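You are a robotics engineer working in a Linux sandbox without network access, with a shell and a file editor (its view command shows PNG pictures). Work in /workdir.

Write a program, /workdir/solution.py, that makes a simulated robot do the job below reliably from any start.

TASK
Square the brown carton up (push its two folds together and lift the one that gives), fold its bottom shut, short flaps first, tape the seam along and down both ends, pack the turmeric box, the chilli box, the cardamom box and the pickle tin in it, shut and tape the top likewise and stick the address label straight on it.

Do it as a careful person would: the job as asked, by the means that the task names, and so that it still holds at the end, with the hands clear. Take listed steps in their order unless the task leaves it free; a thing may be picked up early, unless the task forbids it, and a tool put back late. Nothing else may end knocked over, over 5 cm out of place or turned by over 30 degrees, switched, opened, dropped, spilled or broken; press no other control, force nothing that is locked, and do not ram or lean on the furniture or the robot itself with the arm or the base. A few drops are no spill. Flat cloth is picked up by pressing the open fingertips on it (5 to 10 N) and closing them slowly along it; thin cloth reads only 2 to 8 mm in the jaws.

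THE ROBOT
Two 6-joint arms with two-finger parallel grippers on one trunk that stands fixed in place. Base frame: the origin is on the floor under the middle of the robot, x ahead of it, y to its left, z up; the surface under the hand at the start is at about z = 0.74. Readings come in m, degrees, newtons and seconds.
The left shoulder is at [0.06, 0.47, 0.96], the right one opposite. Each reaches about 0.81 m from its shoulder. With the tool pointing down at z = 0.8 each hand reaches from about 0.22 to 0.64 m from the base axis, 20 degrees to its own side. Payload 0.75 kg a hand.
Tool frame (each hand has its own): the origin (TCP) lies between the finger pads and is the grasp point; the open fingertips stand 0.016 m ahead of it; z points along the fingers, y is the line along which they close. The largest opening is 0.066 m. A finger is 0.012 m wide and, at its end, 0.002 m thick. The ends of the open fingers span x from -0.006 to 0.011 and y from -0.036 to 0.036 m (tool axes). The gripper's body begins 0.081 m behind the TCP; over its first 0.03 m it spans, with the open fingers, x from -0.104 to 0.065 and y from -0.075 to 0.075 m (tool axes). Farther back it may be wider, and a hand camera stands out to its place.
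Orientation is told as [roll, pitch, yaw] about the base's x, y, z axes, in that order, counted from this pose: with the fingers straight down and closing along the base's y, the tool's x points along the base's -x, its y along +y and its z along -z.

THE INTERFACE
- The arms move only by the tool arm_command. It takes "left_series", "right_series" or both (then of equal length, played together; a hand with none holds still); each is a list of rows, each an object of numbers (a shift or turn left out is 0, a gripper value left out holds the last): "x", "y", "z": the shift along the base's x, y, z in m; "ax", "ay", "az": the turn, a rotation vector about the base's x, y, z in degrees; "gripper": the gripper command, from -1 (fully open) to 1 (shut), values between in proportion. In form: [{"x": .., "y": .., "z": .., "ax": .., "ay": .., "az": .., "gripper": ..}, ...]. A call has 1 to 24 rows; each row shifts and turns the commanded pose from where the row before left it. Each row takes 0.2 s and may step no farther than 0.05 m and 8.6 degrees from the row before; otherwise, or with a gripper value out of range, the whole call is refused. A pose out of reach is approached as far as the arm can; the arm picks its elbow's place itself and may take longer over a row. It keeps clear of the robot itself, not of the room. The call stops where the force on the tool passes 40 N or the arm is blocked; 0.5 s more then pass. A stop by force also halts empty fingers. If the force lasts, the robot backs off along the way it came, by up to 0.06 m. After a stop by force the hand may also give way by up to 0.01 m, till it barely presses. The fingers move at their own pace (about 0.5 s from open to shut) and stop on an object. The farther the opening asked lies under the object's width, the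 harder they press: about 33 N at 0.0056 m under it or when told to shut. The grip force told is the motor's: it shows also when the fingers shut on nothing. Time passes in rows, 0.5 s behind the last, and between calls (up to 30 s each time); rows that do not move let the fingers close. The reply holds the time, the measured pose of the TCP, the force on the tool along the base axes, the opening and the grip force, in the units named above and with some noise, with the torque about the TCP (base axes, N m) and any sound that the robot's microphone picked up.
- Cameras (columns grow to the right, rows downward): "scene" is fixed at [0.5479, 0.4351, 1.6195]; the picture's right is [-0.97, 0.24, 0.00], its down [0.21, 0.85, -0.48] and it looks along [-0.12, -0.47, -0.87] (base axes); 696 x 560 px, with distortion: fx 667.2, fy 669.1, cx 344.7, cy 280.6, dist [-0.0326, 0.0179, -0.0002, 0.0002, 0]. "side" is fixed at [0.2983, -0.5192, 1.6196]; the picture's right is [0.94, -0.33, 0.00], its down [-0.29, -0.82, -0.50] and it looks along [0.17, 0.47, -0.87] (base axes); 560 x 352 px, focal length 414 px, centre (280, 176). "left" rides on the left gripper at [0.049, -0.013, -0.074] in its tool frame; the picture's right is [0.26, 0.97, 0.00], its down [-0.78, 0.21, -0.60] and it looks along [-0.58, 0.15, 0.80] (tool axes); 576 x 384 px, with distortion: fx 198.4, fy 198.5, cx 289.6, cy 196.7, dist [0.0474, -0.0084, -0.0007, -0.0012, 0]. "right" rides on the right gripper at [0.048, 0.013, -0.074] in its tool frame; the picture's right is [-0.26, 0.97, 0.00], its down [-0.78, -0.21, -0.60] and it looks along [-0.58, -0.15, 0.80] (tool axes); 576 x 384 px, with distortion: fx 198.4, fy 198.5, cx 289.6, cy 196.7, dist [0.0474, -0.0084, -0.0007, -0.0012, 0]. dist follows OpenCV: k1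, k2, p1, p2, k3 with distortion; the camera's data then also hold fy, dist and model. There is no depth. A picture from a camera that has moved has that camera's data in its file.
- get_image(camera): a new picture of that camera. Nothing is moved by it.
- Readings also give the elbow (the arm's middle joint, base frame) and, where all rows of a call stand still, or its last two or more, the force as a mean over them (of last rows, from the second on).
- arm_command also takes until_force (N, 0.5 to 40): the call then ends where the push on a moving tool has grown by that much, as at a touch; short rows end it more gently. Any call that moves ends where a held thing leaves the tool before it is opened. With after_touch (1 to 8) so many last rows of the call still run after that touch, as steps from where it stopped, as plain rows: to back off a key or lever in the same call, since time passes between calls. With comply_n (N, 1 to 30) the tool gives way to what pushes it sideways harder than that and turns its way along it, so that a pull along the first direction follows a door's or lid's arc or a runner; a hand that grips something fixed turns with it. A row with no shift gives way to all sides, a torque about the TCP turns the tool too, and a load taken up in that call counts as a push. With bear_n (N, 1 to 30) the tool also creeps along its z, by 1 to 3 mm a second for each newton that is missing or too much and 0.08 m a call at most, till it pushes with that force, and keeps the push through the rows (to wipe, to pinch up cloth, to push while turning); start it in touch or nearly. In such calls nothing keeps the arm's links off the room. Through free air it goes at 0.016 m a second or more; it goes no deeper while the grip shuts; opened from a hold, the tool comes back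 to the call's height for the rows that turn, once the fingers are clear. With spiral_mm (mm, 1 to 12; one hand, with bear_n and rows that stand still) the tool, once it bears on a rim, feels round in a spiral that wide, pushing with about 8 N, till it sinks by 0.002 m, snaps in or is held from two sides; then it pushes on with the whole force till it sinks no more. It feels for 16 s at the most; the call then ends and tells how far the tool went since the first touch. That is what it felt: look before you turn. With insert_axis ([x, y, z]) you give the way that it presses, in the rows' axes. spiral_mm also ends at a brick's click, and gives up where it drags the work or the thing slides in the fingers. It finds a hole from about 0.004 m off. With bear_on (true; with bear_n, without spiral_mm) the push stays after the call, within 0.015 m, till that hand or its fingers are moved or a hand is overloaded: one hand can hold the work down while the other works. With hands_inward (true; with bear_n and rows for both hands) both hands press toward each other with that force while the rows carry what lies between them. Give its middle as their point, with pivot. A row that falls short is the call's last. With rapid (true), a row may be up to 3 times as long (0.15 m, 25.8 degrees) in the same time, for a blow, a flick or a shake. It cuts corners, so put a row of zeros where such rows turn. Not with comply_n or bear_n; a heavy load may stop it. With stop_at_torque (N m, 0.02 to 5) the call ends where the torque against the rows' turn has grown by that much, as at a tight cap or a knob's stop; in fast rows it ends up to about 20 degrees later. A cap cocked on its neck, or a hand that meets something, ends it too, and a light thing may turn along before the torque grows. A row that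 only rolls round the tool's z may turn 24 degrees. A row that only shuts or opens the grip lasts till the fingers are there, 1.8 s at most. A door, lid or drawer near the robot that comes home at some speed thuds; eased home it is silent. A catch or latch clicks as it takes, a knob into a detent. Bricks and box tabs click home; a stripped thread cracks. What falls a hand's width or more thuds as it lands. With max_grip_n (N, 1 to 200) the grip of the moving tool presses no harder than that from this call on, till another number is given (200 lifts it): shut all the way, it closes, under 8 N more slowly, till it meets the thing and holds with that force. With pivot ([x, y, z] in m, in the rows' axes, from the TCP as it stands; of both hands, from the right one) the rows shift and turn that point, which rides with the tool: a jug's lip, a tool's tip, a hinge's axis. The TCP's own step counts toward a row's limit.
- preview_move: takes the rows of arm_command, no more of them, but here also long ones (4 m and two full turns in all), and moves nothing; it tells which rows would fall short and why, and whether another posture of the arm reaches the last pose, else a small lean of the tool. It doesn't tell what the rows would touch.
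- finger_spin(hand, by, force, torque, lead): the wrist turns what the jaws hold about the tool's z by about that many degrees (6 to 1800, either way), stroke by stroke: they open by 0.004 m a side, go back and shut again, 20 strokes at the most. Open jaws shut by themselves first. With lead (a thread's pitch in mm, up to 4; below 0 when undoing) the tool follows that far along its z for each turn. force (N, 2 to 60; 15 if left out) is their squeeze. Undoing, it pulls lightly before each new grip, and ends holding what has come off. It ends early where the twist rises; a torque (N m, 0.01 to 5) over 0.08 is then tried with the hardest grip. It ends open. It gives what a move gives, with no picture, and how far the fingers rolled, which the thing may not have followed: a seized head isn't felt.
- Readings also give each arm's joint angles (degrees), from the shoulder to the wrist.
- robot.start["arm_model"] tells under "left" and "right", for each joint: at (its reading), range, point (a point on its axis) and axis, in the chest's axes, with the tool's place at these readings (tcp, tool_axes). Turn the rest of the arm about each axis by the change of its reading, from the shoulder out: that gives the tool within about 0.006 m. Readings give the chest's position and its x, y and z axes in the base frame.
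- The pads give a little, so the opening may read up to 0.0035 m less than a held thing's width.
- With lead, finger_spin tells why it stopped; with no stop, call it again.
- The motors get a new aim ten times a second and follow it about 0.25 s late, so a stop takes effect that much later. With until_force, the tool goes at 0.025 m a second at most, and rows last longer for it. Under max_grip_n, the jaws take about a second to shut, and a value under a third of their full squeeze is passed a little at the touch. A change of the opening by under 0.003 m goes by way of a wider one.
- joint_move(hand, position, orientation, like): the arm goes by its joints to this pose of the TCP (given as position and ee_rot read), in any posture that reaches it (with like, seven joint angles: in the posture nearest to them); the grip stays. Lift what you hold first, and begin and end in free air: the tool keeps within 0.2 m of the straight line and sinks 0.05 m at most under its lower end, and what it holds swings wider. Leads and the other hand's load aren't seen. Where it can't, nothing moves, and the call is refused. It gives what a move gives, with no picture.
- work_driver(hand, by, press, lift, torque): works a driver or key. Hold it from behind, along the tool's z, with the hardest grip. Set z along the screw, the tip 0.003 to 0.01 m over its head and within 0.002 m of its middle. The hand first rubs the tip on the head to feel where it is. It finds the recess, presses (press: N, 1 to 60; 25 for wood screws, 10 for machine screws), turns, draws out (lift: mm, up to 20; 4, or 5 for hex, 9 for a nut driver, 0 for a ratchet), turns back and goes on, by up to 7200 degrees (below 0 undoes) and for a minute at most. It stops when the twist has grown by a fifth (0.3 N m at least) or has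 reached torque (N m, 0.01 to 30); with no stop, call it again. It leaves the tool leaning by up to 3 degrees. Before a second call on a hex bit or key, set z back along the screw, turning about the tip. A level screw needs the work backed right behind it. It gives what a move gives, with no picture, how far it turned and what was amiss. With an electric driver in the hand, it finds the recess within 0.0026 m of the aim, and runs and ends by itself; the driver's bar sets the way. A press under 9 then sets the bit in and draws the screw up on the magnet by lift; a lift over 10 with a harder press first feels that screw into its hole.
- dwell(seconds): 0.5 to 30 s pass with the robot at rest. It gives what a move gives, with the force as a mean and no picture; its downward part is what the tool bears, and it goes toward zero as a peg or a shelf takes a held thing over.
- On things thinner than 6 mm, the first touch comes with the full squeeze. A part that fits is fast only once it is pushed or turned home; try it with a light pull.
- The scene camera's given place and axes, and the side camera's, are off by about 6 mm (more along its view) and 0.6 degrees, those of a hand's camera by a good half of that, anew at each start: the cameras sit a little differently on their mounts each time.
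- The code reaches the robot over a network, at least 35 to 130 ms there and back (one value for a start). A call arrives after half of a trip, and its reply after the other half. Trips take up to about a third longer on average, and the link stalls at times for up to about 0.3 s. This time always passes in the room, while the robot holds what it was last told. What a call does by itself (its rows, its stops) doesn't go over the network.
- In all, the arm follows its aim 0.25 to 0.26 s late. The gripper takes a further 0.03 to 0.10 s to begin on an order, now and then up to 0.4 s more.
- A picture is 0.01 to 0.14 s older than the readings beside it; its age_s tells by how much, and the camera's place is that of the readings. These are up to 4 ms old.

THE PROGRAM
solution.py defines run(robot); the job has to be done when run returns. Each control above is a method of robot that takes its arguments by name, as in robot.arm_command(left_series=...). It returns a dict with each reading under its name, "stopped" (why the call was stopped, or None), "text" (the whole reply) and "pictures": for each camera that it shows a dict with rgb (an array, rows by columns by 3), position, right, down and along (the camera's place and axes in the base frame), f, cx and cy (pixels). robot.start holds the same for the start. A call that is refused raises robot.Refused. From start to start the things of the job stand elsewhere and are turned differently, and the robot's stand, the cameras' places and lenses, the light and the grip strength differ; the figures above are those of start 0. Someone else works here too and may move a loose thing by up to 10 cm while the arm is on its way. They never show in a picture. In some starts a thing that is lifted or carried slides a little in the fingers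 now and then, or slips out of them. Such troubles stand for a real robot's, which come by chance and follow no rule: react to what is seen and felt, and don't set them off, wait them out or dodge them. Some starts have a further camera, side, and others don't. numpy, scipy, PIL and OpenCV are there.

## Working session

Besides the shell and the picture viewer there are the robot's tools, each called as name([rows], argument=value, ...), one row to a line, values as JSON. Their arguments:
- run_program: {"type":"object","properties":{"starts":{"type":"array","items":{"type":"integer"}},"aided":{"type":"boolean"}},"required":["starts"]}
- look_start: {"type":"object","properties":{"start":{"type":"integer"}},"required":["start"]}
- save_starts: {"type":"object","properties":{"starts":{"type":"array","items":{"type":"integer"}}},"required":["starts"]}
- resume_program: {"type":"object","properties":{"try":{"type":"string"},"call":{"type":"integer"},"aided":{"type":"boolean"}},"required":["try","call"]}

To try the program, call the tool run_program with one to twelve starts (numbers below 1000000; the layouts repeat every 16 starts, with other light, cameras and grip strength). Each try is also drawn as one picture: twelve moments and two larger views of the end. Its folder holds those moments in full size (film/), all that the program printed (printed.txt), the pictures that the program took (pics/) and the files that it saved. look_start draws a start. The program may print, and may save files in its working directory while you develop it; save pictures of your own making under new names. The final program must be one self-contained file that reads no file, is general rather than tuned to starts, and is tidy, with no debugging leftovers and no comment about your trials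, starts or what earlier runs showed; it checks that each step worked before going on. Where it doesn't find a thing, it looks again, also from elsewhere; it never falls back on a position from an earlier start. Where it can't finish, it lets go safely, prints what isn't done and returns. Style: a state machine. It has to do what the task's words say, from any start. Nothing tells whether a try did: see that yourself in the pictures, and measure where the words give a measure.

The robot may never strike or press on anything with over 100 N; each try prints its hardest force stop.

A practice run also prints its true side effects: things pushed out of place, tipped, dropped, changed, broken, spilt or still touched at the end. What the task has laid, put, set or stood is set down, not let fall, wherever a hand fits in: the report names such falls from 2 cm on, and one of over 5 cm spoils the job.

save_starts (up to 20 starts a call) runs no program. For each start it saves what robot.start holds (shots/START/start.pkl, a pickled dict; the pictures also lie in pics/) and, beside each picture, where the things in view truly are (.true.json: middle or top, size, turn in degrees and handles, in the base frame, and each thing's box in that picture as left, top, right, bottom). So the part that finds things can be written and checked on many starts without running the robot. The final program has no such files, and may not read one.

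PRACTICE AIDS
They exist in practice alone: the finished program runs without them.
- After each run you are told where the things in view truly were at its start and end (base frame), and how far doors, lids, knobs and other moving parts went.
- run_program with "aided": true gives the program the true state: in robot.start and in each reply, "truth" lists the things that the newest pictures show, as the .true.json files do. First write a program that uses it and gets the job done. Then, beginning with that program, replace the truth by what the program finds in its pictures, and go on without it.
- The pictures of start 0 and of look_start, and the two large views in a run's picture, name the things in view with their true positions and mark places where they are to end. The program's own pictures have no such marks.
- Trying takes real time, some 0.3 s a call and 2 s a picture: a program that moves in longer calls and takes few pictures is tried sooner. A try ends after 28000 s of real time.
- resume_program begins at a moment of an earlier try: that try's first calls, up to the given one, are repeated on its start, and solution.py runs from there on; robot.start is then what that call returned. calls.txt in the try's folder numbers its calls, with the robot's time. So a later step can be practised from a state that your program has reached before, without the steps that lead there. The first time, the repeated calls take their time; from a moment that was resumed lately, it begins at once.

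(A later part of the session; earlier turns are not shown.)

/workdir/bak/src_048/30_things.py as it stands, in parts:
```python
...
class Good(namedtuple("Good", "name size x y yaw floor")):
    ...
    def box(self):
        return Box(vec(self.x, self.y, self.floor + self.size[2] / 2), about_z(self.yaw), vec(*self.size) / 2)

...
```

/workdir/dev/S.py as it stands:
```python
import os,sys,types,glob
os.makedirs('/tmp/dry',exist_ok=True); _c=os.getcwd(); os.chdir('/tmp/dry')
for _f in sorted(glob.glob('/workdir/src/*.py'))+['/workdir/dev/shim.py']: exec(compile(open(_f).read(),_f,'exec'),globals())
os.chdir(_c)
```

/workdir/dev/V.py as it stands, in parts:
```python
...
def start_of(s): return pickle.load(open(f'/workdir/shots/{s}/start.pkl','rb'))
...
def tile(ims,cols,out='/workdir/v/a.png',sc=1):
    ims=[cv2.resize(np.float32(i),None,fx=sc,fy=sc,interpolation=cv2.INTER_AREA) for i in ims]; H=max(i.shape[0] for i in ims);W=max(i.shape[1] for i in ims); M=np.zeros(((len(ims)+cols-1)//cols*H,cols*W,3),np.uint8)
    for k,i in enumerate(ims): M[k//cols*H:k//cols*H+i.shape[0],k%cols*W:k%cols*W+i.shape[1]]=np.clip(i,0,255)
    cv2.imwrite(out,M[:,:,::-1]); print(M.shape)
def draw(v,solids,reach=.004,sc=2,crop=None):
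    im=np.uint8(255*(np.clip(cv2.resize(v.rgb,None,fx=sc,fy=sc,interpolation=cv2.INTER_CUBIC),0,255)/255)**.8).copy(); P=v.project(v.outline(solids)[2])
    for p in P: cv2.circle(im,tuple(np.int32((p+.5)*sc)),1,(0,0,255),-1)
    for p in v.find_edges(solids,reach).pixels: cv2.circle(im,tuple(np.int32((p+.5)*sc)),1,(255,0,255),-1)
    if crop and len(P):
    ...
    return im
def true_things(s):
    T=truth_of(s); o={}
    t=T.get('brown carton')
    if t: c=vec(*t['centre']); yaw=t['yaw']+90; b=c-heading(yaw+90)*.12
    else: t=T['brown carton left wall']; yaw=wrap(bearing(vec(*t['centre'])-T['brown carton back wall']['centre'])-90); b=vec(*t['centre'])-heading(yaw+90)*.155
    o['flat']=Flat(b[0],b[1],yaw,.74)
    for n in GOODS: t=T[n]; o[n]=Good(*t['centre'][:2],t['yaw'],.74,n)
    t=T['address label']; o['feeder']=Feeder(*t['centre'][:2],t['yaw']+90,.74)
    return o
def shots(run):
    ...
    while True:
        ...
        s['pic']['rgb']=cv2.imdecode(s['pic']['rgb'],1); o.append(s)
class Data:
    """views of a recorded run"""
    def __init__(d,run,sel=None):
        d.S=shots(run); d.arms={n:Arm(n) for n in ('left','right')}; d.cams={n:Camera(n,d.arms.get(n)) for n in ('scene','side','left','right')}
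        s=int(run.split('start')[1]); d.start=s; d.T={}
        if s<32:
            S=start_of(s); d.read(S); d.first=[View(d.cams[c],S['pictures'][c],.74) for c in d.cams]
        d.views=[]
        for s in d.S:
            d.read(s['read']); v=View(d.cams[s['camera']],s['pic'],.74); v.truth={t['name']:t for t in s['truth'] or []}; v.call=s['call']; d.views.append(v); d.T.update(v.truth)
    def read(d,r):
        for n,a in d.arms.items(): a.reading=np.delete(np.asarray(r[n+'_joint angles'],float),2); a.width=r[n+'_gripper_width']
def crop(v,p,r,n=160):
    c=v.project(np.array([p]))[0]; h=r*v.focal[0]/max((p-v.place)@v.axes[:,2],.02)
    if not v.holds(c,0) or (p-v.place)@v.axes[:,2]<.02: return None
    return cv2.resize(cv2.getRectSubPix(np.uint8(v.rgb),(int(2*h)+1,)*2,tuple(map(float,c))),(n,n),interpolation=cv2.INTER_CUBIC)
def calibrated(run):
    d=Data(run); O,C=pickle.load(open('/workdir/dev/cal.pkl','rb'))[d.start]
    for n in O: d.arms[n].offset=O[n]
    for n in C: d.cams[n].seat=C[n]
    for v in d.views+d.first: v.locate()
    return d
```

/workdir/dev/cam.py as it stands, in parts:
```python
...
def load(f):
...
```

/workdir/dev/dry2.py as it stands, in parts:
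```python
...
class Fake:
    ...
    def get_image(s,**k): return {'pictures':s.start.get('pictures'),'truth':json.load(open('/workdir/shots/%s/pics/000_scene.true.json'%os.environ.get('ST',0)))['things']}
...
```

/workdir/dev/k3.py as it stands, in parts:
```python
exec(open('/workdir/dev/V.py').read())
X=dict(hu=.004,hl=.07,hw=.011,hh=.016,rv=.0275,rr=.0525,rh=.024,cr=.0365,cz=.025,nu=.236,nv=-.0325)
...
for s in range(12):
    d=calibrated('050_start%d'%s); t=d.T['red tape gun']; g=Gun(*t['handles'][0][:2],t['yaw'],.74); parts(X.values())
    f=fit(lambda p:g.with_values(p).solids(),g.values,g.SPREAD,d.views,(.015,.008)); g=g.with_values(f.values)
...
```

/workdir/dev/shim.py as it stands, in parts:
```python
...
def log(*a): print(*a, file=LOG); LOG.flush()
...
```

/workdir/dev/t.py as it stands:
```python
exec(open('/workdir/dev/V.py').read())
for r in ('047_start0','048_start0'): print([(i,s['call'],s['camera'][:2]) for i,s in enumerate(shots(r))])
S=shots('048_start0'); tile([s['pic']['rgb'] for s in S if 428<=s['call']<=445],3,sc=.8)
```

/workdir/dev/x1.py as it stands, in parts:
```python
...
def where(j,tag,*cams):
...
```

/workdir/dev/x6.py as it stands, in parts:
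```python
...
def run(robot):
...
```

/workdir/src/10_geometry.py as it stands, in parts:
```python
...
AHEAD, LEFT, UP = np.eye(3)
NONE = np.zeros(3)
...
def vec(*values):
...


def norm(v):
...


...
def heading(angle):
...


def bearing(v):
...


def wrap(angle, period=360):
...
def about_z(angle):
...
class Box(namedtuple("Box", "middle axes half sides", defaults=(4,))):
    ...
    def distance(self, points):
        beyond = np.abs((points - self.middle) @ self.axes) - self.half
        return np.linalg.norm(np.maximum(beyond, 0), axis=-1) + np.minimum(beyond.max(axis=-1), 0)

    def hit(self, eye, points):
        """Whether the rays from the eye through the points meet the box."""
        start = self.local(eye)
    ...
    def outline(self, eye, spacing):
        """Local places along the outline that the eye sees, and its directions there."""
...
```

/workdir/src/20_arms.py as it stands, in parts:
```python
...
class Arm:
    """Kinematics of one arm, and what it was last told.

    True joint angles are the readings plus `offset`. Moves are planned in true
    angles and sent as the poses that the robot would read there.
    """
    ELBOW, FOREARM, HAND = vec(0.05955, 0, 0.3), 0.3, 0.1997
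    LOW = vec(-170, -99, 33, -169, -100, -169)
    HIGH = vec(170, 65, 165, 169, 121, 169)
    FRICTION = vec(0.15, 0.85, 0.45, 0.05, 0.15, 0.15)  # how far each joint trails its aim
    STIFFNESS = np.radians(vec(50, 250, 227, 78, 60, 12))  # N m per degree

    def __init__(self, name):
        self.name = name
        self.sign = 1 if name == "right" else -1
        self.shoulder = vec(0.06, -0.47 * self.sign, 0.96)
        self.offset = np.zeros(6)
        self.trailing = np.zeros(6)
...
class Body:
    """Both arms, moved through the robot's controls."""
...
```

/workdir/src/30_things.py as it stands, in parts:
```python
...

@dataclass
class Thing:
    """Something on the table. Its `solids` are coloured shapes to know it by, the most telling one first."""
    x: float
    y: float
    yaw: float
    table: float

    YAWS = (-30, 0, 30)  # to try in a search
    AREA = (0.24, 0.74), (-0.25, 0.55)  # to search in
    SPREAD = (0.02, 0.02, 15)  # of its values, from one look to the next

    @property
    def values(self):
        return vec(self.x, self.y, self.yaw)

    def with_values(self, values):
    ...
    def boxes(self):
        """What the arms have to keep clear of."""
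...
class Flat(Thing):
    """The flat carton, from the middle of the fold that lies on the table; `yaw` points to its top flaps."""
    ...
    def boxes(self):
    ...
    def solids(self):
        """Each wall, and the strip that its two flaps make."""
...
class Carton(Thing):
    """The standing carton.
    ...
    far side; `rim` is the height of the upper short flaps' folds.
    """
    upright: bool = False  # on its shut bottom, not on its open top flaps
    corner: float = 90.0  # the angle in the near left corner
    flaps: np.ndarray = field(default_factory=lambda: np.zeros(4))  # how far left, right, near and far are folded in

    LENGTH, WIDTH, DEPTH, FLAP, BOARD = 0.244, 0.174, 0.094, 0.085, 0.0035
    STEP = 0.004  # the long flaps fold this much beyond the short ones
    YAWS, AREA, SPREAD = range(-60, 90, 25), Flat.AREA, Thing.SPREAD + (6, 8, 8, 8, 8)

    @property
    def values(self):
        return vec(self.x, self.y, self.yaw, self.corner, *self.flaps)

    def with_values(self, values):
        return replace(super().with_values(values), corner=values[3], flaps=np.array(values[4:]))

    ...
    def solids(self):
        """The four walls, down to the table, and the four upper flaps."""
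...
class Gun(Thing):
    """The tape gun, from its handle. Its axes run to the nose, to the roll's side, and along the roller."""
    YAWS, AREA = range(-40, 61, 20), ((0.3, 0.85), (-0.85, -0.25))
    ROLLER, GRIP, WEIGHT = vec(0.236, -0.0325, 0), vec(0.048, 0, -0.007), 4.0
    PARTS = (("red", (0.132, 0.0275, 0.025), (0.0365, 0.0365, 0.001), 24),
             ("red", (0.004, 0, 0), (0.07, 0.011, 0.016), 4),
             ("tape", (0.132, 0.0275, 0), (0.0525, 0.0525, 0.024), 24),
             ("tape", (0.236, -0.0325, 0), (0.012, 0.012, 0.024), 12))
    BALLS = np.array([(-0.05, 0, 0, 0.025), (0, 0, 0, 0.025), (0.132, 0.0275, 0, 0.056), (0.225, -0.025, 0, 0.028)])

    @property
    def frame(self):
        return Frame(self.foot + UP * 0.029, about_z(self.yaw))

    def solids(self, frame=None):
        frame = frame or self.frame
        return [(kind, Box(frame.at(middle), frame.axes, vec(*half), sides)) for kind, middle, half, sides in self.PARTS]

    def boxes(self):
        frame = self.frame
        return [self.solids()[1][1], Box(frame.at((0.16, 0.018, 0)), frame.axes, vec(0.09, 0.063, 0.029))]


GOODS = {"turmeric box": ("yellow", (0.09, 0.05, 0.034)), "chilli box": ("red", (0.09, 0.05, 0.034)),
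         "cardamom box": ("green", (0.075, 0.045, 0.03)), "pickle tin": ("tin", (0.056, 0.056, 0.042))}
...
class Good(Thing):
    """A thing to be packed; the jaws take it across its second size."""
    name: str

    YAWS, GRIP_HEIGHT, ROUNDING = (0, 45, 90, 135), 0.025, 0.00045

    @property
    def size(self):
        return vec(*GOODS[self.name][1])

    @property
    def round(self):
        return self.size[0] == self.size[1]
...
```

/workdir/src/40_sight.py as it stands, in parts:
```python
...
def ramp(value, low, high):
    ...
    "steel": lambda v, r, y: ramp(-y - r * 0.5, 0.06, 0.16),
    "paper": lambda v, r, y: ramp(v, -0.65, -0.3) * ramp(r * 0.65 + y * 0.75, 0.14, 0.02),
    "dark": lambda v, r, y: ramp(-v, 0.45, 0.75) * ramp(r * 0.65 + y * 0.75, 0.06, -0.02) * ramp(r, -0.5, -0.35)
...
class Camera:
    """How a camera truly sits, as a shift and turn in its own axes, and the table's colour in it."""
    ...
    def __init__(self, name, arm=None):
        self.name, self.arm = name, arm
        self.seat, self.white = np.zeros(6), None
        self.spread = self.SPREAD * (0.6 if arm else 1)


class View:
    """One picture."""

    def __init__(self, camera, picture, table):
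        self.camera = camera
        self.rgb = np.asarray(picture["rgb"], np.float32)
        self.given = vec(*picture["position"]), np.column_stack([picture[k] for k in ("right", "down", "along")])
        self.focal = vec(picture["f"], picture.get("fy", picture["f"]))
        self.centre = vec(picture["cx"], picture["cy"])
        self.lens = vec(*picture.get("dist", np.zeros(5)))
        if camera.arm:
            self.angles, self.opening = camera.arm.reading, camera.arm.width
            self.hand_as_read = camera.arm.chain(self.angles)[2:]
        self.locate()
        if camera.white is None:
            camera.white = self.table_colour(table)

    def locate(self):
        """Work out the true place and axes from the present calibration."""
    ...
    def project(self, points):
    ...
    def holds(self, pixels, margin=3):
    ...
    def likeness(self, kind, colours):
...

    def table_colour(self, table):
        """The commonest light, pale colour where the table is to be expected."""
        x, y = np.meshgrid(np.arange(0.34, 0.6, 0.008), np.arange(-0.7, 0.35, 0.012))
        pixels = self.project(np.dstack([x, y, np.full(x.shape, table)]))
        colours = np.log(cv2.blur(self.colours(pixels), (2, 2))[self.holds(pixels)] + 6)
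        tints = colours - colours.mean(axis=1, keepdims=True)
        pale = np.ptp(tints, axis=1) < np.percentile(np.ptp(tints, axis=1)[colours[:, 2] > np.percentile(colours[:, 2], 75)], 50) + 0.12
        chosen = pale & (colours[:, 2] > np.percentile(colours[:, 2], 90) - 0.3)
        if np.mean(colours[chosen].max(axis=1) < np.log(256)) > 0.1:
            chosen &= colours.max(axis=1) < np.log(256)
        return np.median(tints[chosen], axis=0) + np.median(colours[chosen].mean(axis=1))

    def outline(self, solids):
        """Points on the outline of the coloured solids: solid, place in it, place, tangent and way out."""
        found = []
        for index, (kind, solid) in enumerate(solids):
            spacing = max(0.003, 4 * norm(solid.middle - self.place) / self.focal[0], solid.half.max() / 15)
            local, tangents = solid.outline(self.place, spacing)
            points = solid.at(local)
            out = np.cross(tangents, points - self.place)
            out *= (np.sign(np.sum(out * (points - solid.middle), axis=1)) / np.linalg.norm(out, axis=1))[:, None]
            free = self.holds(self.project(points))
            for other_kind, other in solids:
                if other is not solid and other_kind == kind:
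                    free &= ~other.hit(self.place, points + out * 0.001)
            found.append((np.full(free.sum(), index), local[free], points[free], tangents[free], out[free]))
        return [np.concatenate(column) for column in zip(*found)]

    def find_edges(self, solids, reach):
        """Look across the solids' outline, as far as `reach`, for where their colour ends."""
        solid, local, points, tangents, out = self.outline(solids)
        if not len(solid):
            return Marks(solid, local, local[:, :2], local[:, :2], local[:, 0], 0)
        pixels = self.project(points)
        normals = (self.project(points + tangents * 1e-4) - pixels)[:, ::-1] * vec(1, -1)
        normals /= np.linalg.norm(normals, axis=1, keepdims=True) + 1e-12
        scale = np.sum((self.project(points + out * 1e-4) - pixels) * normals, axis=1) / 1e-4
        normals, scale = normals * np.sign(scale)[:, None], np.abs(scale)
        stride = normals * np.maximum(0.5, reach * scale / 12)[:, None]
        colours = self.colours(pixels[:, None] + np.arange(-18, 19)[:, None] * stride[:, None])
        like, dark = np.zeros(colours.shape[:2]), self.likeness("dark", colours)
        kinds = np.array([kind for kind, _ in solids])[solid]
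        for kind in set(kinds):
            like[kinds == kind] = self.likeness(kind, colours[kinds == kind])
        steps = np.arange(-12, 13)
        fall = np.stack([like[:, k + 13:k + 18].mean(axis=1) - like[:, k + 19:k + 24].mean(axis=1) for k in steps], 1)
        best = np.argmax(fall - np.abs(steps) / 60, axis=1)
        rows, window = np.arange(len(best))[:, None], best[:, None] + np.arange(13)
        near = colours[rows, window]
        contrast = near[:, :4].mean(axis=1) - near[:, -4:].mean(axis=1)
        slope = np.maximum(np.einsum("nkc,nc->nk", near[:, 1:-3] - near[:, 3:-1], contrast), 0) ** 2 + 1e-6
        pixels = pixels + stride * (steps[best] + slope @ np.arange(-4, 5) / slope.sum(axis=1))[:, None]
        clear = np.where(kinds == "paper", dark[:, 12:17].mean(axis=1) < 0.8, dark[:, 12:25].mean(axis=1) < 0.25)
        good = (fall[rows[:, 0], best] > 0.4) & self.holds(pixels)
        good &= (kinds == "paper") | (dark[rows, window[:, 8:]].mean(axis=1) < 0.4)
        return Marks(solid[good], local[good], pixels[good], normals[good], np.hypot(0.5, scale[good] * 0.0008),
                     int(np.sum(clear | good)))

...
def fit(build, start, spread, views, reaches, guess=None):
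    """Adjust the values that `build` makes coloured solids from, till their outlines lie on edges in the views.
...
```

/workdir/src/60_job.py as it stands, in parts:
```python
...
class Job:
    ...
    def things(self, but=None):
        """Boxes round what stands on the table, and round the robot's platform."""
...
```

View /workdir/v/a.png

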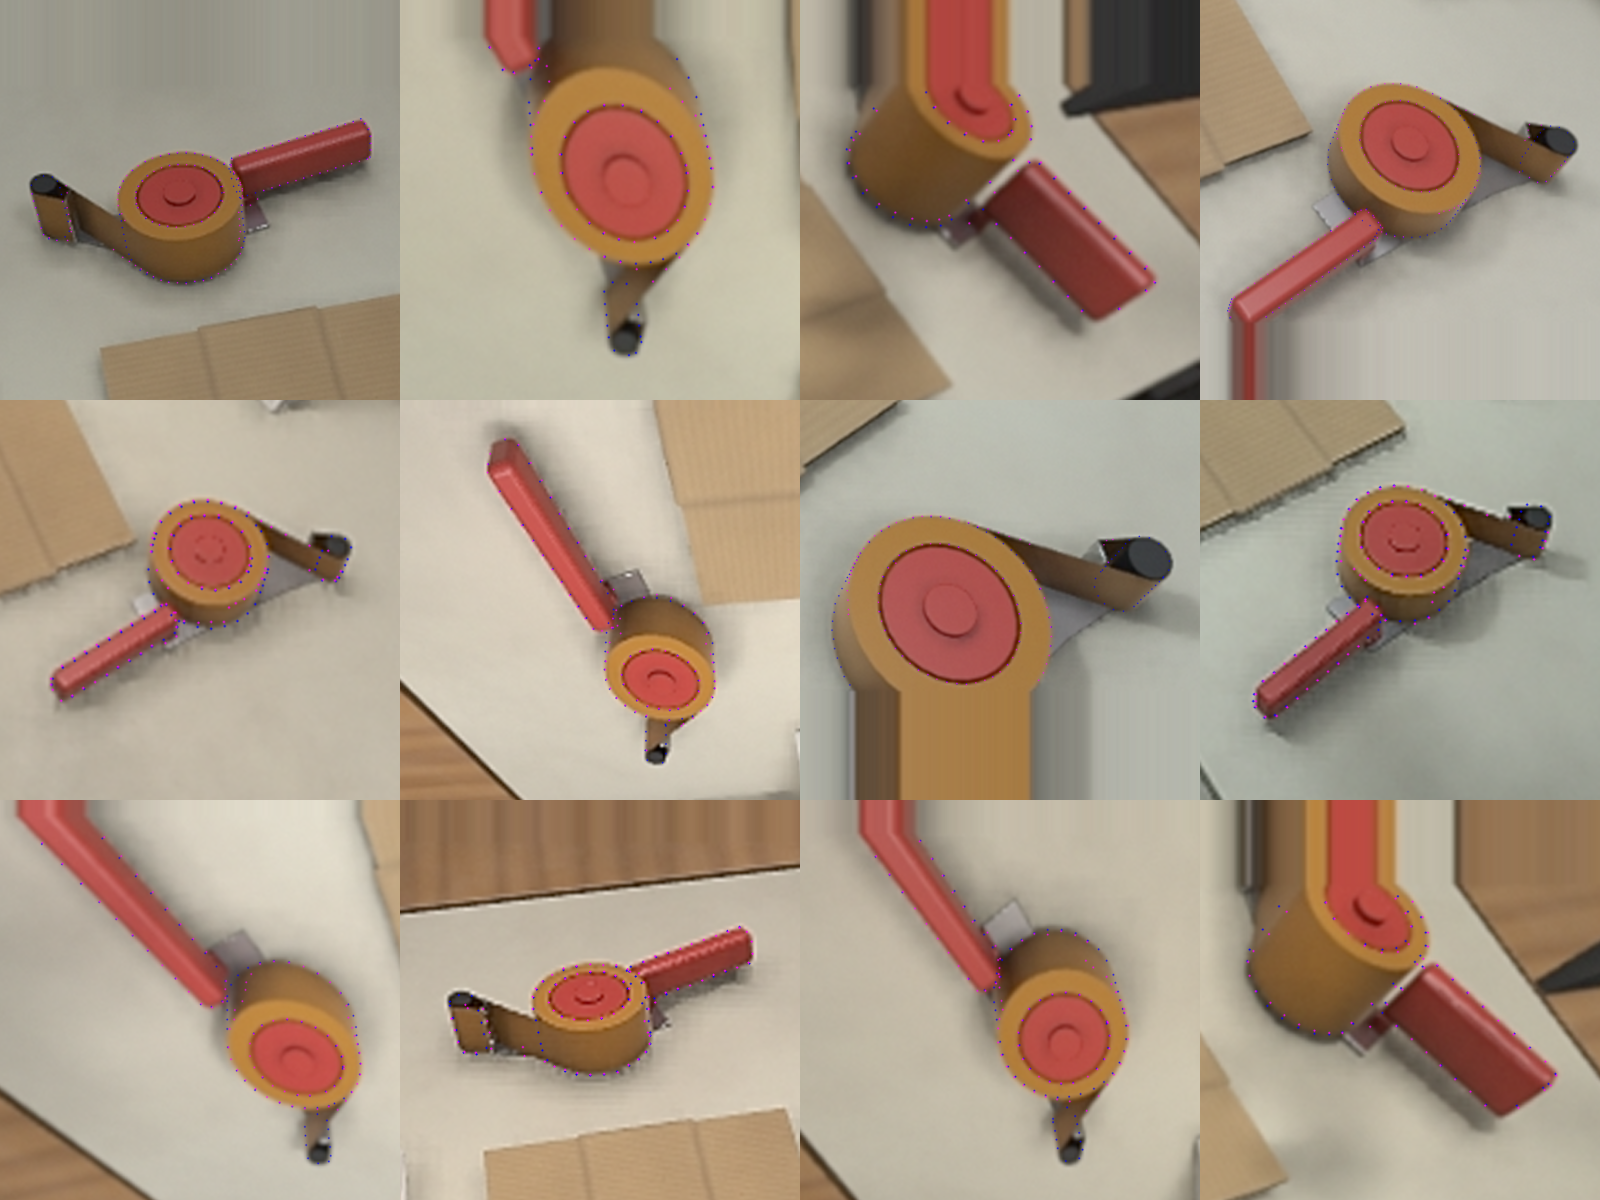

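```bash
cd /workdir && python3 - <<'E'
p='src/30_things.py'; s=open(p).read()
a=s.index('    ROLLER, GRIP, WEIGHT'); b=s.index('    BALLS =')
s=s[:a]+'''    ROLLER, GRIP, WEIGHT = vec(0.2355, -0.0325, 0), vec(0.048, 0, -0.007), 4.0
    PARTS = (("red", (0.132, 0.0263, 0.025), (0.0373, 0.0373, 0.001), 24),
             ("red", (0.0076, 0, 0), (0.0647, 0.0098, 0.0147), 4),
             ("tape", (0.132, 0.0263, 0), (0.0528, 0.0528, 0.0248), 24),
             ("tape", ROLLER, (0.012, 0.012, 0.0248), 12))
'''+s[b:]
s=s.replace("YAWS = (-30, 0, 30)  #","YAWS = range(-48, 49, 12)  #").replace("range(-40, 61, 20)","range(-45, 61, 15)").replace("(0, 45, 90, 135)","range(0, 180, 15)").replace("range(-60, 90, 25)","range(-80, 100, 20)")
open(p,'w').write(s)

p='src/10_geometry.py'; s=open(p).read()
s=s.replace('''        beyond = np.abs((points - self.middle) @ self.axes) - self.half
''','''        beyond = np.abs((points - self.middle) @ self.axes)
        if self.sides > 4:
            beyond[..., :2] = np.linalg.norm(beyond[..., :2], axis=-1, keepdims=True) * vec(1, 0)
        beyond -= self.half
''')
open(p,'w').write(s)

p='src/40_sight.py'; s=open(p).read()
a=s.index('    "blue":'); b=s.index('    "paper":')
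s=s[:a]+'''    "tin": lambda v, r, y: ramp(-y - r * 0.5, 0.03, 0.13) * ramp(-r, 1.2, 1.0),
'''+s[b:]
s=s.replace('''    def __init__(self, camera, picture, table):''','''    def __init__(self, camera, picture):''').replace('''        if camera.white is None:
            camera.white = self.table_colour(table)
''','').replace("            self.angles, self.opening = camera.arm.reading, camera.arm.width\n","            self.angles = camera.arm.reading\n")
a=s.index('    def table_colour'); b=s.index('    def outline(self, solids)')
s=s[:a]+s[b:]
s=s.replace('''        self.spread = self.SPREAD * (0.6 if arm else 1)
''','''        self.spread = self.SPREAD * (0.6 if arm else 1)

    def balance(self, views, points):
        """Take the commonest light, pale colour at the points as the table's."""
        seen = [(view, view.project(points)) for view in views if view.camera is self]
        colours = np.log(np.vstack([cv2.blur(view.colours(pixels), (2, 2))[view.holds(pixels)]
                                    for view, pixels in seen]) + 6)
        tints = colours - colours.mean(axis=1, keepdims=True)
        tinted, blue = np.ptp(tints, axis=1), colours[:, 2]
        chosen = tinted < np.median(tinted[blue >= np.percentile(blue, 75)]) + 0.12
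        chosen &= blue > np.percentile(blue, 90) - 0.3
        unclipped = colours.max(axis=1) < np.log(256)
        if unclipped[chosen].mean() > 0.1:
            chosen &= unclipped
        self.white = np.median(tints[chosen], axis=0) + np.median(colours[chosen].mean(axis=1))
''')
s=s.replace('''        fall = np.stack([like[:, k + 13:k + 18].mean(axis=1) - like[:, k + 19:k + 24].mean(axis=1) for k in steps], 1)
''','''        fall = np.stack([like[:, k + 13:k + 18].mean(axis=1) - like[:, k + 19:k + 24].mean(axis=1) for k in steps], 1)
        shiny = np.log(colours[kinds == "tin"] + 20)  # shows any colour, so any sharp step counts
        fall[kinds == "tin"] = np.tanh(np.linalg.norm(shiny[:, 4:-8] - shiny[:, 8:-4], axis=2) / 0.4)
''')
s=s.replace('''        clear = np.where(kinds == "paper", dark[:, 12:17].mean(axis=1) < 0.8, dark[:, 12:25].mean(axis=1) < 0.25)
''','''        within, without = dark[:, 12:18].mean(axis=1), dark[:, 19:25].mean(axis=1)
        clear = np.select([kinds == "paper", kinds == "tin"], [within < 0.8, without < 0.5], within + without < 0.5)
''')
s+='''
class Eyes:
    """The cameras, and finding things with them."""
    CELL = 0.004  # of the maps that are searched

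    def __init__(self, body):
        self.body = body
        arms = {arm.name: arm for arm in body.arms}
        pictures = body.robot.start["pictures"]
        self.cameras = {name: Camera(name, arms.get(name)) for name in sorted({"scene", *arms, *pictures})}
        self.first = [View(self.cameras[name], picture) for name, picture in pictures.items()]

    def look(self, *arms, fixed=True):
        """New views from the hands of these arms and from the fixed cameras."""
        return [View(camera, self.body.robot.get_image(camera=name)["pictures"][name])
                for name, camera in self.cameras.items() if (camera.arm in arms if camera.arm else fixed)]

    def balance(self, views, points):
        for camera in self.cameras.values():
            camera.balance(views, points)

    def grid(self, area, height):
        x, y = np.meshgrid(*[np.arange(low, high, self.CELL) for low, high in area])
        return np.dstack([x, y, np.full(x.shape, height)])

    def guesses(self, thing, views, others=()):
        """Where the views, laid over each other at the thing's height, show its colour and outline; best first."""
        kind, patch = thing.patch()
        points = self.grid(thing.AREA, patch.middle[2] + (0 if kind == "card" else patch.half[2]))
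        colour, edges, plain, held = 0, 0, 0.3, 0.5
        for view in views:
            pixels = view.project(points)
            colours, inside = view.colours(pixels), view.holds(pixels)
            weight = inside * (1 if kind in ("tin", "paper") else 1 - view.likeness("dark", colours))
            down, across = np.gradient(np.log(colours + 20), axis=(0, 1))
            edge = np.sum((across + 1j * down) ** 2, axis=2)
            colour, plain = colour + weight * view.likeness(kind, colours), plain + weight
            edges, held = edges + inside * edge / (np.abs(edge) + 0.01), held + inside
        colour, edges = colour / plain - 0.3 * ramp(plain, 0.3, 1), edges / held
        free = np.all([box.distance(points) > 0.01 for box in others] + [points[..., 0] > 0], axis=0)
        reach = self.CELL * (norm(patch.half[:2]) // self.CELL + 3)
        near, found = self.grid([(-reach, reach + 1e-6)] * 2, 0), []
        for yaw in thing.YAWS:
            turned = replace(thing, x=0, y=0, yaw=yaw)
            patch = turned.patch()[1]
            face = ramp(-patch._replace(middle=NONE, half=patch.half + UP).distance(near), -self.CELL, self.CELL)
            down, across = np.gradient(face)
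            rim = (across + 1j * down) ** 2
            score = free * (cv2.filter2D(colour, -1, face / face.sum()) / 2 + (
                cv2.filter2D(edges.real, -1, rim.real) + cv2.filter2D(edges.imag, -1, rim.imag)) / np.abs(rim).sum())
            x, y, _ = points[np.unravel_index(score.argmax(), score.shape)] - patch.middle
            found.append((score.max(), replace(turned, x=x, y=y)))
        return [guess for _, guess in sorted(found, key=lambda item: -item[0])]

    @staticmethod
    def refine(thing, views, reaches=(0.016, 0.008, 0.004)):
        found = fit(lambda values: thing.with_values(values).solids(), thing.values, thing.SPREAD, views, reaches)
        return thing.with_values(found.values), found

    def search(self, thing, views, others=()):
        fits = [self.refine(guess, views, (0.03, 0.016, 0.008, 0.004)) for guess in self.guesses(thing, views, others)[:8]]
        return max(fits, key=lambda found: found[1].count * found[1].support)

    def calibrate(self, things, views, reaches):
        """Fit the joints' offsets, the cameras' seats, the table's height and the things to all views at once."""
        arms, cameras = self.body.arms, list(self.cameras.values())

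        def placed(values):
            parts = iter(np.split(values, np.cumsum([6] * (2 + len(cameras)) + [3] * len(things))))
            for arm in arms:
                arm.offset = next(parts)
            for camera in cameras:
                camera.seat = next(parts)
            for view in views:
                view.locate()
            return [replace(thing.with_values(part), table=values[-1]) for thing, part in zip(things, parts)]
        known = ([(np.zeros(6), arm.OFFSET_SPREAD, arm.offset) for arm in arms]
                 + [(np.zeros(6), camera.spread, camera.seat) for camera in cameras]
                 + [(thing.values, thing.SPREAD, thing.values) for thing in things] + [([TABLE], [0.004], [things[0].table])])
        start, spread, guess = map(np.concatenate, zip(*known))
        found = fit(lambda values: [solid for thing in placed(values) for solid in thing.solids()],
                    start, spread, views, reaches, guess)
        return placed(found.values), found


'''
open(p,'w').write(s)
p='src/20_arms.py'; s=open(p).read()
s=s.replace("    FRICTION = vec(","    OFFSET_SPREAD = vec(1.3, 0.6, 0.6, 2.7, 2.7, 2.7)\n    FRICTION = vec(")
open(p,'w').write(s)
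p='src/30_things.py'; s=open(p).read()
s=s.replace("@dataclass\nclass Thing:","TABLE = 0.74\n\n\n@dataclass\nclass Thing:")
open(p,'w').write(s)
p='dev/V.py'; s=open(p).read()
a=s.index('class Data:'); b=s.index('def crop(')
s=s[:a]+'''class Data:
    """views of a recorded run"""
    def __init__(d,run):
        d.S=shots(run); d.start=s=int(run.split('start')[1]); d.T={}; f=glob.glob(f'/workdir/runs/{run}/start.pkl')
        class R: start=start_of(s) if not f else pickle.load(open(f[0],'rb'))
        d.body=Body(R,None); d.eyes=Eyes(d.body); d.arms={a.name:a for a in d.body.arms}; d.cams=d.eyes.cameras; d.first=d.eyes.first; d.views=[]
        for s in d.S:
            d.read(s['read']); v=View(d.cams[s['camera']],s['pic']); v.truth={t['name']:t for t in s['truth'] or []}; v.call=s['call']; v.read=s['read']; d.views.append(v); d.T.update(v.truth)
    def read(d,r):
        for n,a in d.arms.items(): a.reading=np.delete(np.asarray(r[n+'_joint angles'],float),2); a.width=r[n+'_gripper_width']
'''+s[b:]
s=s.replace("O,C=pickle","O,C,W=pickle").replace("for n in C: d.cams[n].seat=C[n]","for n in C: d.cams[n].seat=C[n]; d.cams[n].white=W[n]")
open(p,'w').write(s)
E
cat > dev/k4.py <<'E'
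exec(open('/workdir/dev/V.py').read())
CAL={}
for s in range(12):
    d=Data('050_start%d'%s); T=true_things(s); t=d.T['red tape gun']; T['gun']=Gun(*t['handles'][0][:2],t['yaw'],.74); e=d.eyes; V=d.first+d.views; t0=time.time()
    if len(sys.argv)>1: V=[v for v in V if v.camera.name!='side']; del e.cameras['side']
    e.balance(V,e.grid(((.34,.6),(-.7,.35)),.74)); w0={n:c.white for n,c in e.cameras.items()}
    g=e.guesses(Flat(0,0,0,.74),V)[0]; df=lambda a,b,p=180:'%.0f %.0f %.0f'%((a.x-b.x)*1e3,(a.y-b.y)*1e3,wrap(a.yaw-b.yaw,p))
    (flat,),f=e.calibrate([g],V,(.06,.04,.02,.01,.005)); print(s,'guess',df(g,flat),'cal',df(flat,T['flat']),'%.2f'%f.support,end=' | ')
    th=[flat]
    for n in ['feeder','gun']+list(GOODS):
        t,f=e.search(replace(T[n],x=0,y=0,yaw=0,table=flat.table),V,[b for x in th for b in x.boxes()]); th.append(t); print(n[:3],df(t,T[n]),'%.2f %d'%(f.support,f.count),end=' | ')
    th,f=e.calibrate(th,V,(.006,.004,.003)); print('%.2f'%f.support,int(time.time()-t0))
    CAL[s]=({n:a.offset for n,a in d.arms.items()},{n:c.seat for n,c in d.cams.items()},{n:c.white for n,c in d.cams.items()}); pickle.dump([(type(t).__name__,t.__dict__) for t in th],open('/tmp/th%d.pkl'%s,'wb'))
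if len(sys.argv)<2: pickle.dump(CAL,open('dev/cal.pkl','wb'))
E
python3 dev/k4.py
```

```text
0 guess -10 2 0 cal 8 0 -0 0.94 | fee 11 -2 -0 0.75 701 | gun 4 0 -0 0.78 1167 | tur 11 0 -1 0.77 654 | chi 12 -0 -0 0.81 518 | car 11 -1 -1 0.85 628 | pic 13 -0 6 0.74 367 | 0.85 8
1 guess 1 -1 2 cal 3 5 0 0.94 | fee 0 6 1 0.75 644 | gun 6 4 1 0.77 864 | tur -2 4 -0 0.72 345 | chi 0 3 1 0.86 633 | car -2 5 0 0.77 367 | pic 1 4 54 0.88 543 | 0.85 8
2 guess -2 -3 0 cal 2 1 -0 0.92 | fee 2 1 -0 0.67 435 | gun 0 -0 0 0.73 698 | tur 3 1 -0 0.75 576 | chi 3 1 0 0.82 538 | car 3 1 -0 0.82 499 | pic 4 1 -25 0.79 421 | 0.83 8
3 guess -8 -9 0 cal 3 -3 -0 0.92 | fee 6 -4 -1 0.77 650 | gun -4 -2 -0 0.77 994 | tur 5 -1 -1 0.83 688 | chi 7 -2 -1 0.84 458 | car 6 -3 -1 0.82 485 | pic 7 -5 14 0.63 178 | 0.85 8
4 guess -16 1 4 cal 2 1 0 0.93 | fee 1 2 -0 0.74 464 | gun -1 -0 0 0.75 617 | tur 1 1 -0 0.82 717 | chi 1 2 0 0.84 593 | car 1 1 -0 0.79 549 | pic 3 3 64 0.65 259 | 0.84 8
5 guess 1 -5 -4 cal 2 -2 -0 0.92 | fee 4 -4 -0 0.72 509 | gun -2 -3 -0 0.82 689 | tur 4 -2 -0 0.81 633 | chi 5 -2 -1 0.86 558 | car 5 -3 -1 0.83 512 | pic 6 -3 46 0.78 342 | 0.85 8
6 guess 1 -4 4 cal -0 6 1 0.92 | fee -3 6 1 0.68 368 | gun -0 5 0 0.73 1243 | tur -3 4 0 0.77 613 | chi -5 5 0 0.82 375 | car -3 6 0 0.73 465 | pic -5 6 -74 0.68 265 | 0.82 8
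7 guess -11 6 -1 cal 5 0 -0 0.95 | fee 7 0 0 0.65 530 | gun 5 -2 0 0.79 849 | tur 5 1 -0 0.61 335 | chi 5 0 1 0.79 541 | car 6 0 -0 0.79 487 | pic 7 -0 -25 0.82 485 | 0.83 8
8 guess 14 9 7 cal -3 -2 -1 0.94 | fee -0 -3 -1 0.74 667 | gun -6 -1 -0 0.79 621 | tur 1 -1 -0 0.80 665 | chi 1 -1 0 0.81 516 | car -0 -2 -0 0.83 602 | pic 1 -2 -77 0.79 461 | 0.85 8
9 guess -4 -6 -3 cal 7 5 1 0.94 | fee 3 6 1 0.70 647 | gun 7 4 0 0.71 648 | tur 4 4 1 0.83 643 | chi 2 5 0 0.87 482 | car 4 5 1 0.79 581 | pic 4 6 39 0.82 511 | 0.84 8
10 guess -5 -1 2 cal 1 -1 0 0.94 | fee 1 -1 0 0.66 546 | gun -0 -1 0 0.81 879 | tur 1 -2 -0 0.86 726 | chi 1 -2 -0 0.86 427 | car 1 -1 0 0.83 578 | pic 1 0 -56 0.70 354 | 0.86 8
11 guess 7 -1 -0 cal -5 3 0 0.95 | fee -6 3 0 0.76 765 | gun -5 3 -0 0.72 981 | tur -5 3 -0 0.82 728 | chi -5 3 0 0.89 814 | car -5 3 -1 0.80 397 | pic -4 4 64 0.64 265 | 0.86 8
```

```bash
cd /workdir && cat > dev/k5.py <<'E'
exec(open('/workdir/dev/V.py').read())
def torobot(p): c=vec(.446,-.205,0); return about_z(-.4)@(vec(*p)-c)+c+vec(.0082,0,0)
def tc(views,upright):
    th={}; [th.update(v.truth) for v in views]; P={k:torobot(th['brown carton'+k]['centre']) for k in ('',' back wall') if 'brown carton'+k in th}; yaw=wrap(th['brown carton']['yaw']+90-.4,180)
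    mid=(P['']+P[' back wall'])/2 if len(P)>1 else P['']+heading(yaw)*(-.087 if upright else .087); e='top' if upright else 'bottom'
    fl=[th.get('brown carton %s %s flap'%(k,e),{}).get('now',np.nan) for k in (('left','right','back','front') if upright else ('left','right','front','back'))]
    return Carton(mid[0],mid[1],yaw,.74,upright,90+wrap(bearing(mid-P[''])-yaw,180),vec(*fl))
ims=[]; rng=np.random.default_rng(0)
for run,L in (('047_start0',[(0,0,90),(6,0,90)]),('048_start0',[(1,1,0),(37,1,0),(58,1,0),(62,1,0),(67,1,(118,60,0,0)),(74,1,(118,91,0,0)),(79,1,(88,90,70,0)),(88,1,90),(94,1,90)])):
    d=calibrated(run)
    for i,up,fl in L:
        V=d.views[i:i+4]; T=tc(V,bool(up)); g=replace(T,x=T.x+.008,y=T.y-.008,yaw=T.yaw+3,corner=90,flaps=np.zeros(4)+fl); print(run[:3],i,T.values.round(3))
        for sub in ('side scene left right','scene','left right'):
            W=[v for v in V if v.camera.name in sub]; c,f=d.eyes.refine(g,W,(.03,.016,.008,.004)); c2,f2=d.eyes.search(g,W)
            print('    %-22s'%sub,((c.values-T.values)*[1e3,1e3,1,1,1,1,1,1]).round(1),'%.2f %d'%(f.support,f.count),(f.doubt[:4]*[1e3,1e3,1,1]).round(1),'search',((c2.values-T.values)[:3]*[1e3,1e3,1]).round(0),'%.2f'%f2.support)
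            if 'side' in sub and i in(6,62,67,79): ims+=[draw(v,c.solids(),crop=420) for v in V]
tile(ims,4)
E
python3 dev/k5.py | tr -s ' '
```

```text
047 0 [ 0.42 -0.203 27.6 89.451 89.8 92.4 90.1 89.5 ]
 side scene left right [ 0.8 -1.3 -0.6 1.2 -0.5 -0.8 0. 0.6] 0.78 414 [0.3 0.4 0.2 0.3] search [ 1. -1. -1.] 0.79
 scene [ 1.4 -0.6 -1. 1.6 0.2 -1.6 0.2 0.5] 0.92 220 [0.4 0.5 0.3 0.3] search [ 1. -0. -1.] 0.91
 left right [-0.7 -3.9 -0.2 2. 0.2 -2.4 -0.1 0.6] 0.45 51 [4.3 7.2 1.1 5.4] search [ 79. -128. 8.] 0.17
047 6 [ 0.419 -0.197 27.6 90. 89.9 92. 90.2 90. ]
 side scene left right [ 0.7 -1.8 -0.4 0.7 -0.4 -1.4 -0.3 0.5] 0.87 498 [0.2 0.3 0.2 0.2] search [ 1. -2. -0.] 0.87
 scene [ 0.9 -2.3 -0.5 0.5 0.1 -1.5 -0.8 0. ] 0.84 243 [0.3 0.6 0.3 0.4] search [ 1. -2. -0.] 0.86
 left right [ 0.1 -1.5 -0.1 -0.2 0.1 -2. -0.2 0.3] 0.84 62 [1.2 1.6 1. 1.6] search [79. 74. 29.] 0.34
048 1 [ 0.401 -0.226 0.6 90. -0.2 -0. 1.2 -1. ]
 side scene left right [-0.3 -2.9 -0.1 1.8 -0.4 1.4 1.3 0. ] 0.63 463 [0.2 0.4 0.1 0.2] search [-0. -3. -0.] 0.64
 scene [-0.2 -2.8 -0. 1.3 -4.7 1.6 1.3 -0.9] 0.58 169 [0.4 2.4 0.2 1.1] search [-0. -1. -0.] 0.58
 left right [-1. -2.5 0.5 2.3 -1.4 0.7 -1.2 -0.8] 0.61 113 [0.4 0.7 0.4 0.4] search [-0. 2. 3.] 0.67
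048 37 [ 0.397 -0.228 -1.4 91. nan -0. -1.4 -0.9 ]
 side scene left right [-0.1 -0.8 0.1 0.4 nan 0.7 0.9 0.1] 0.66 416 [0.3 0.6 0.1 0.3] search [-0. -1. 0.] 0.66
 scene [-0.2 -2.7 0.2 -0.2 nan 2.4 1. -0.1] 0.60 190 [0.4 0.8 0.2 0.6] search [-0. -2. 0.] 0.61
 left right [ 0.8 -0.8 0. 0.9 nan -0.6 1.4 0.5] 0.91 69 [1.6 6.7 0.4 4.6] search [86. 14. 25.] 0.27
048 58 [ 0.397 -0.228 -1.4 91. nan -0. -1.4 -0.9 ]
 side scene left right [-0.1 -0.6 0.2 0.5 nan 0.6 0.9 0.3] 0.69 446 [0.3 0.6 0.1 0.3] search [-0. -1. 0.] 0.68
 scene [-0.2 -2.7 0.2 -0.2 nan 2.3 1. 1.1] 0.67 208 [0.4 0.8 0.2 0.5] search [-0. -3. 0.] 0.67
 left right [-0.3 0.1 -0. 0.2 nan -0.5 1.4 0.1] 0.91 77 [2. 6.7 0.4 4.6] search [108. 27. 32.] 0.34
048 62 [ 0.424 -0.183 26.6 90.451 -0.2 -0. nan nan]
 side scene left right [ 0. -0.7 -0.3 0.9 0.3 0.4 nan nan] 0.69 499 [0.2 0.5 0.1 0.2] search [ 0. -1. -0.] 0.68
 scene [ 0. -2.2 -0.2 0.8 -1. 1.4 nan nan] 0.78 237 [0.3 0.7 0.2 0.3] search [ 0. -2. -0.] 0.80
 left right [-0.7 -5.1 1.2 2.8 -1.4 0. nan nan] 0.47 73 [0.5 0.7 0.9 0.8] search [ 68. -5. -39.] 0.25
048 67 [ 0.425 -0.184 26.6 90. 93.7 51.1 -1.4 -0.9 ]
 side scene left right [ 1.7 -1.6 -0. 1. 13.6 0.6 0.4 0.6] 0.72 414 [0.3 0.5 0.2 0.3] search [ 2. -2. 0.] 0.71
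 scene [ 0.7 -1.4 0.3 1. 24.3 9.7 1.1 -1.1] 0.74 175 [0.5 0.6 0.3 0.5] search [ 1. -1. 0.] 0.75
 left right [ 0.1 -5. -0.6 0.8 24.7 8.9 -10.6 0. ] 0.61 100 [0.9 1.3 0.5 0.9] search [37. 48. 46.] 0.37
048 74 [ 0.425 -0.186 26.6 90.743 93.8 91.2 -1.4 -0.9 ]
 side scene left right [ 0.5 -0. -0.1 0.2 9.3 -0.1 0.7 0.5] 0.74 370 [0.3 0.4 0.2 0.3] search [ 1. 0. -0.] 0.74
 scene [-0.2 0.2 0.1 0.2 24.2 -0.7 1.1 -1. ] 0.80 183 [0.5 0.6 0.3 0.4] search [-0. 0. 0.] 0.81
 left right [ -2.2 -2.1 0.5 0.1 20.8 -0.8 -11.9 -0.7] 0.66 89 [2.9 1.6 1.6 1.6] search [ 18. 6. -10.] 0.55
048 79 [ 0.423 -0.188 25.6 90.713 88.3 91.2 69.5 -0.9 ]
 side scene left right [ 0.6 -0.2 -0.3 0.9 -0.5 -0.3 -0.3 0.8] 0.73 438 [0.3 0.4 0.2 0.3] search [ 1. -0. -0.] 0.73
 scene [ 0.5 0.3 -0.2 1.3 -1.5 -1. -0.9 0.1] 0.85 219 [0.3 0.6 0.3 0.4] search [ 0. 0. -0.] 0.86
 left right [-4.8 -0.2 0.1 0.4 -0.3 0. 0.6 -0.6] 0.55 67 [2.2 3.2 0.8 2.8] search [ 170. -128. -59.] 0.29
048 88 [ 0.421 -0.189 25.6 91.157 89.5 91.1 87.1 85.5 ]
 side scene left right [ 0.3 -0.8 0.2 0.2 0.4 0.4 2.9 1.4] 0.77 333 [0.3 0.4 0.2 0.3] search [ 0. -1. 0.] 0.77
 scene [-0.3 -0.2 0.4 -0.2 0.5 -1.4 1.6 4.5] 0.79 158 [0.5 0.5 0.3 0.6] search [-0. -0. 0.] 0.80
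 left right [-3.4 -2. 0.3 0.8 0.5 -1.1 2.9 1.4] 0.40 47 [4.2 7.3 1. 5.4] search [ 182. -516. -12.] 0.34
048 94 [ 0.421 -0.188 25.6 91.007 nan 91.1 90.2 nan]
 side scene left right [ 0.8 -1. -0. 0.7 nan -0.1 0.5 nan] 0.85 410 [0.2 0.4 0.2 0.3] search [ 1. -1. 0.] 0.90
 scene [ 1. -0.4 0.1 0.8 nan -0.8 -0. nan] 0.80 208 [0.3 0.5 0.3 0.4] search [ 1. -0. 0.] 0.81
 left right [-0.4 -0.8 0.3 -0.5 nan -1.1 -0.2 nan] 0.91 48 [1.3 2.2 0.9 1.9] search [-13. -46. -89.] 0.92
(1680, 1680, 3)
```

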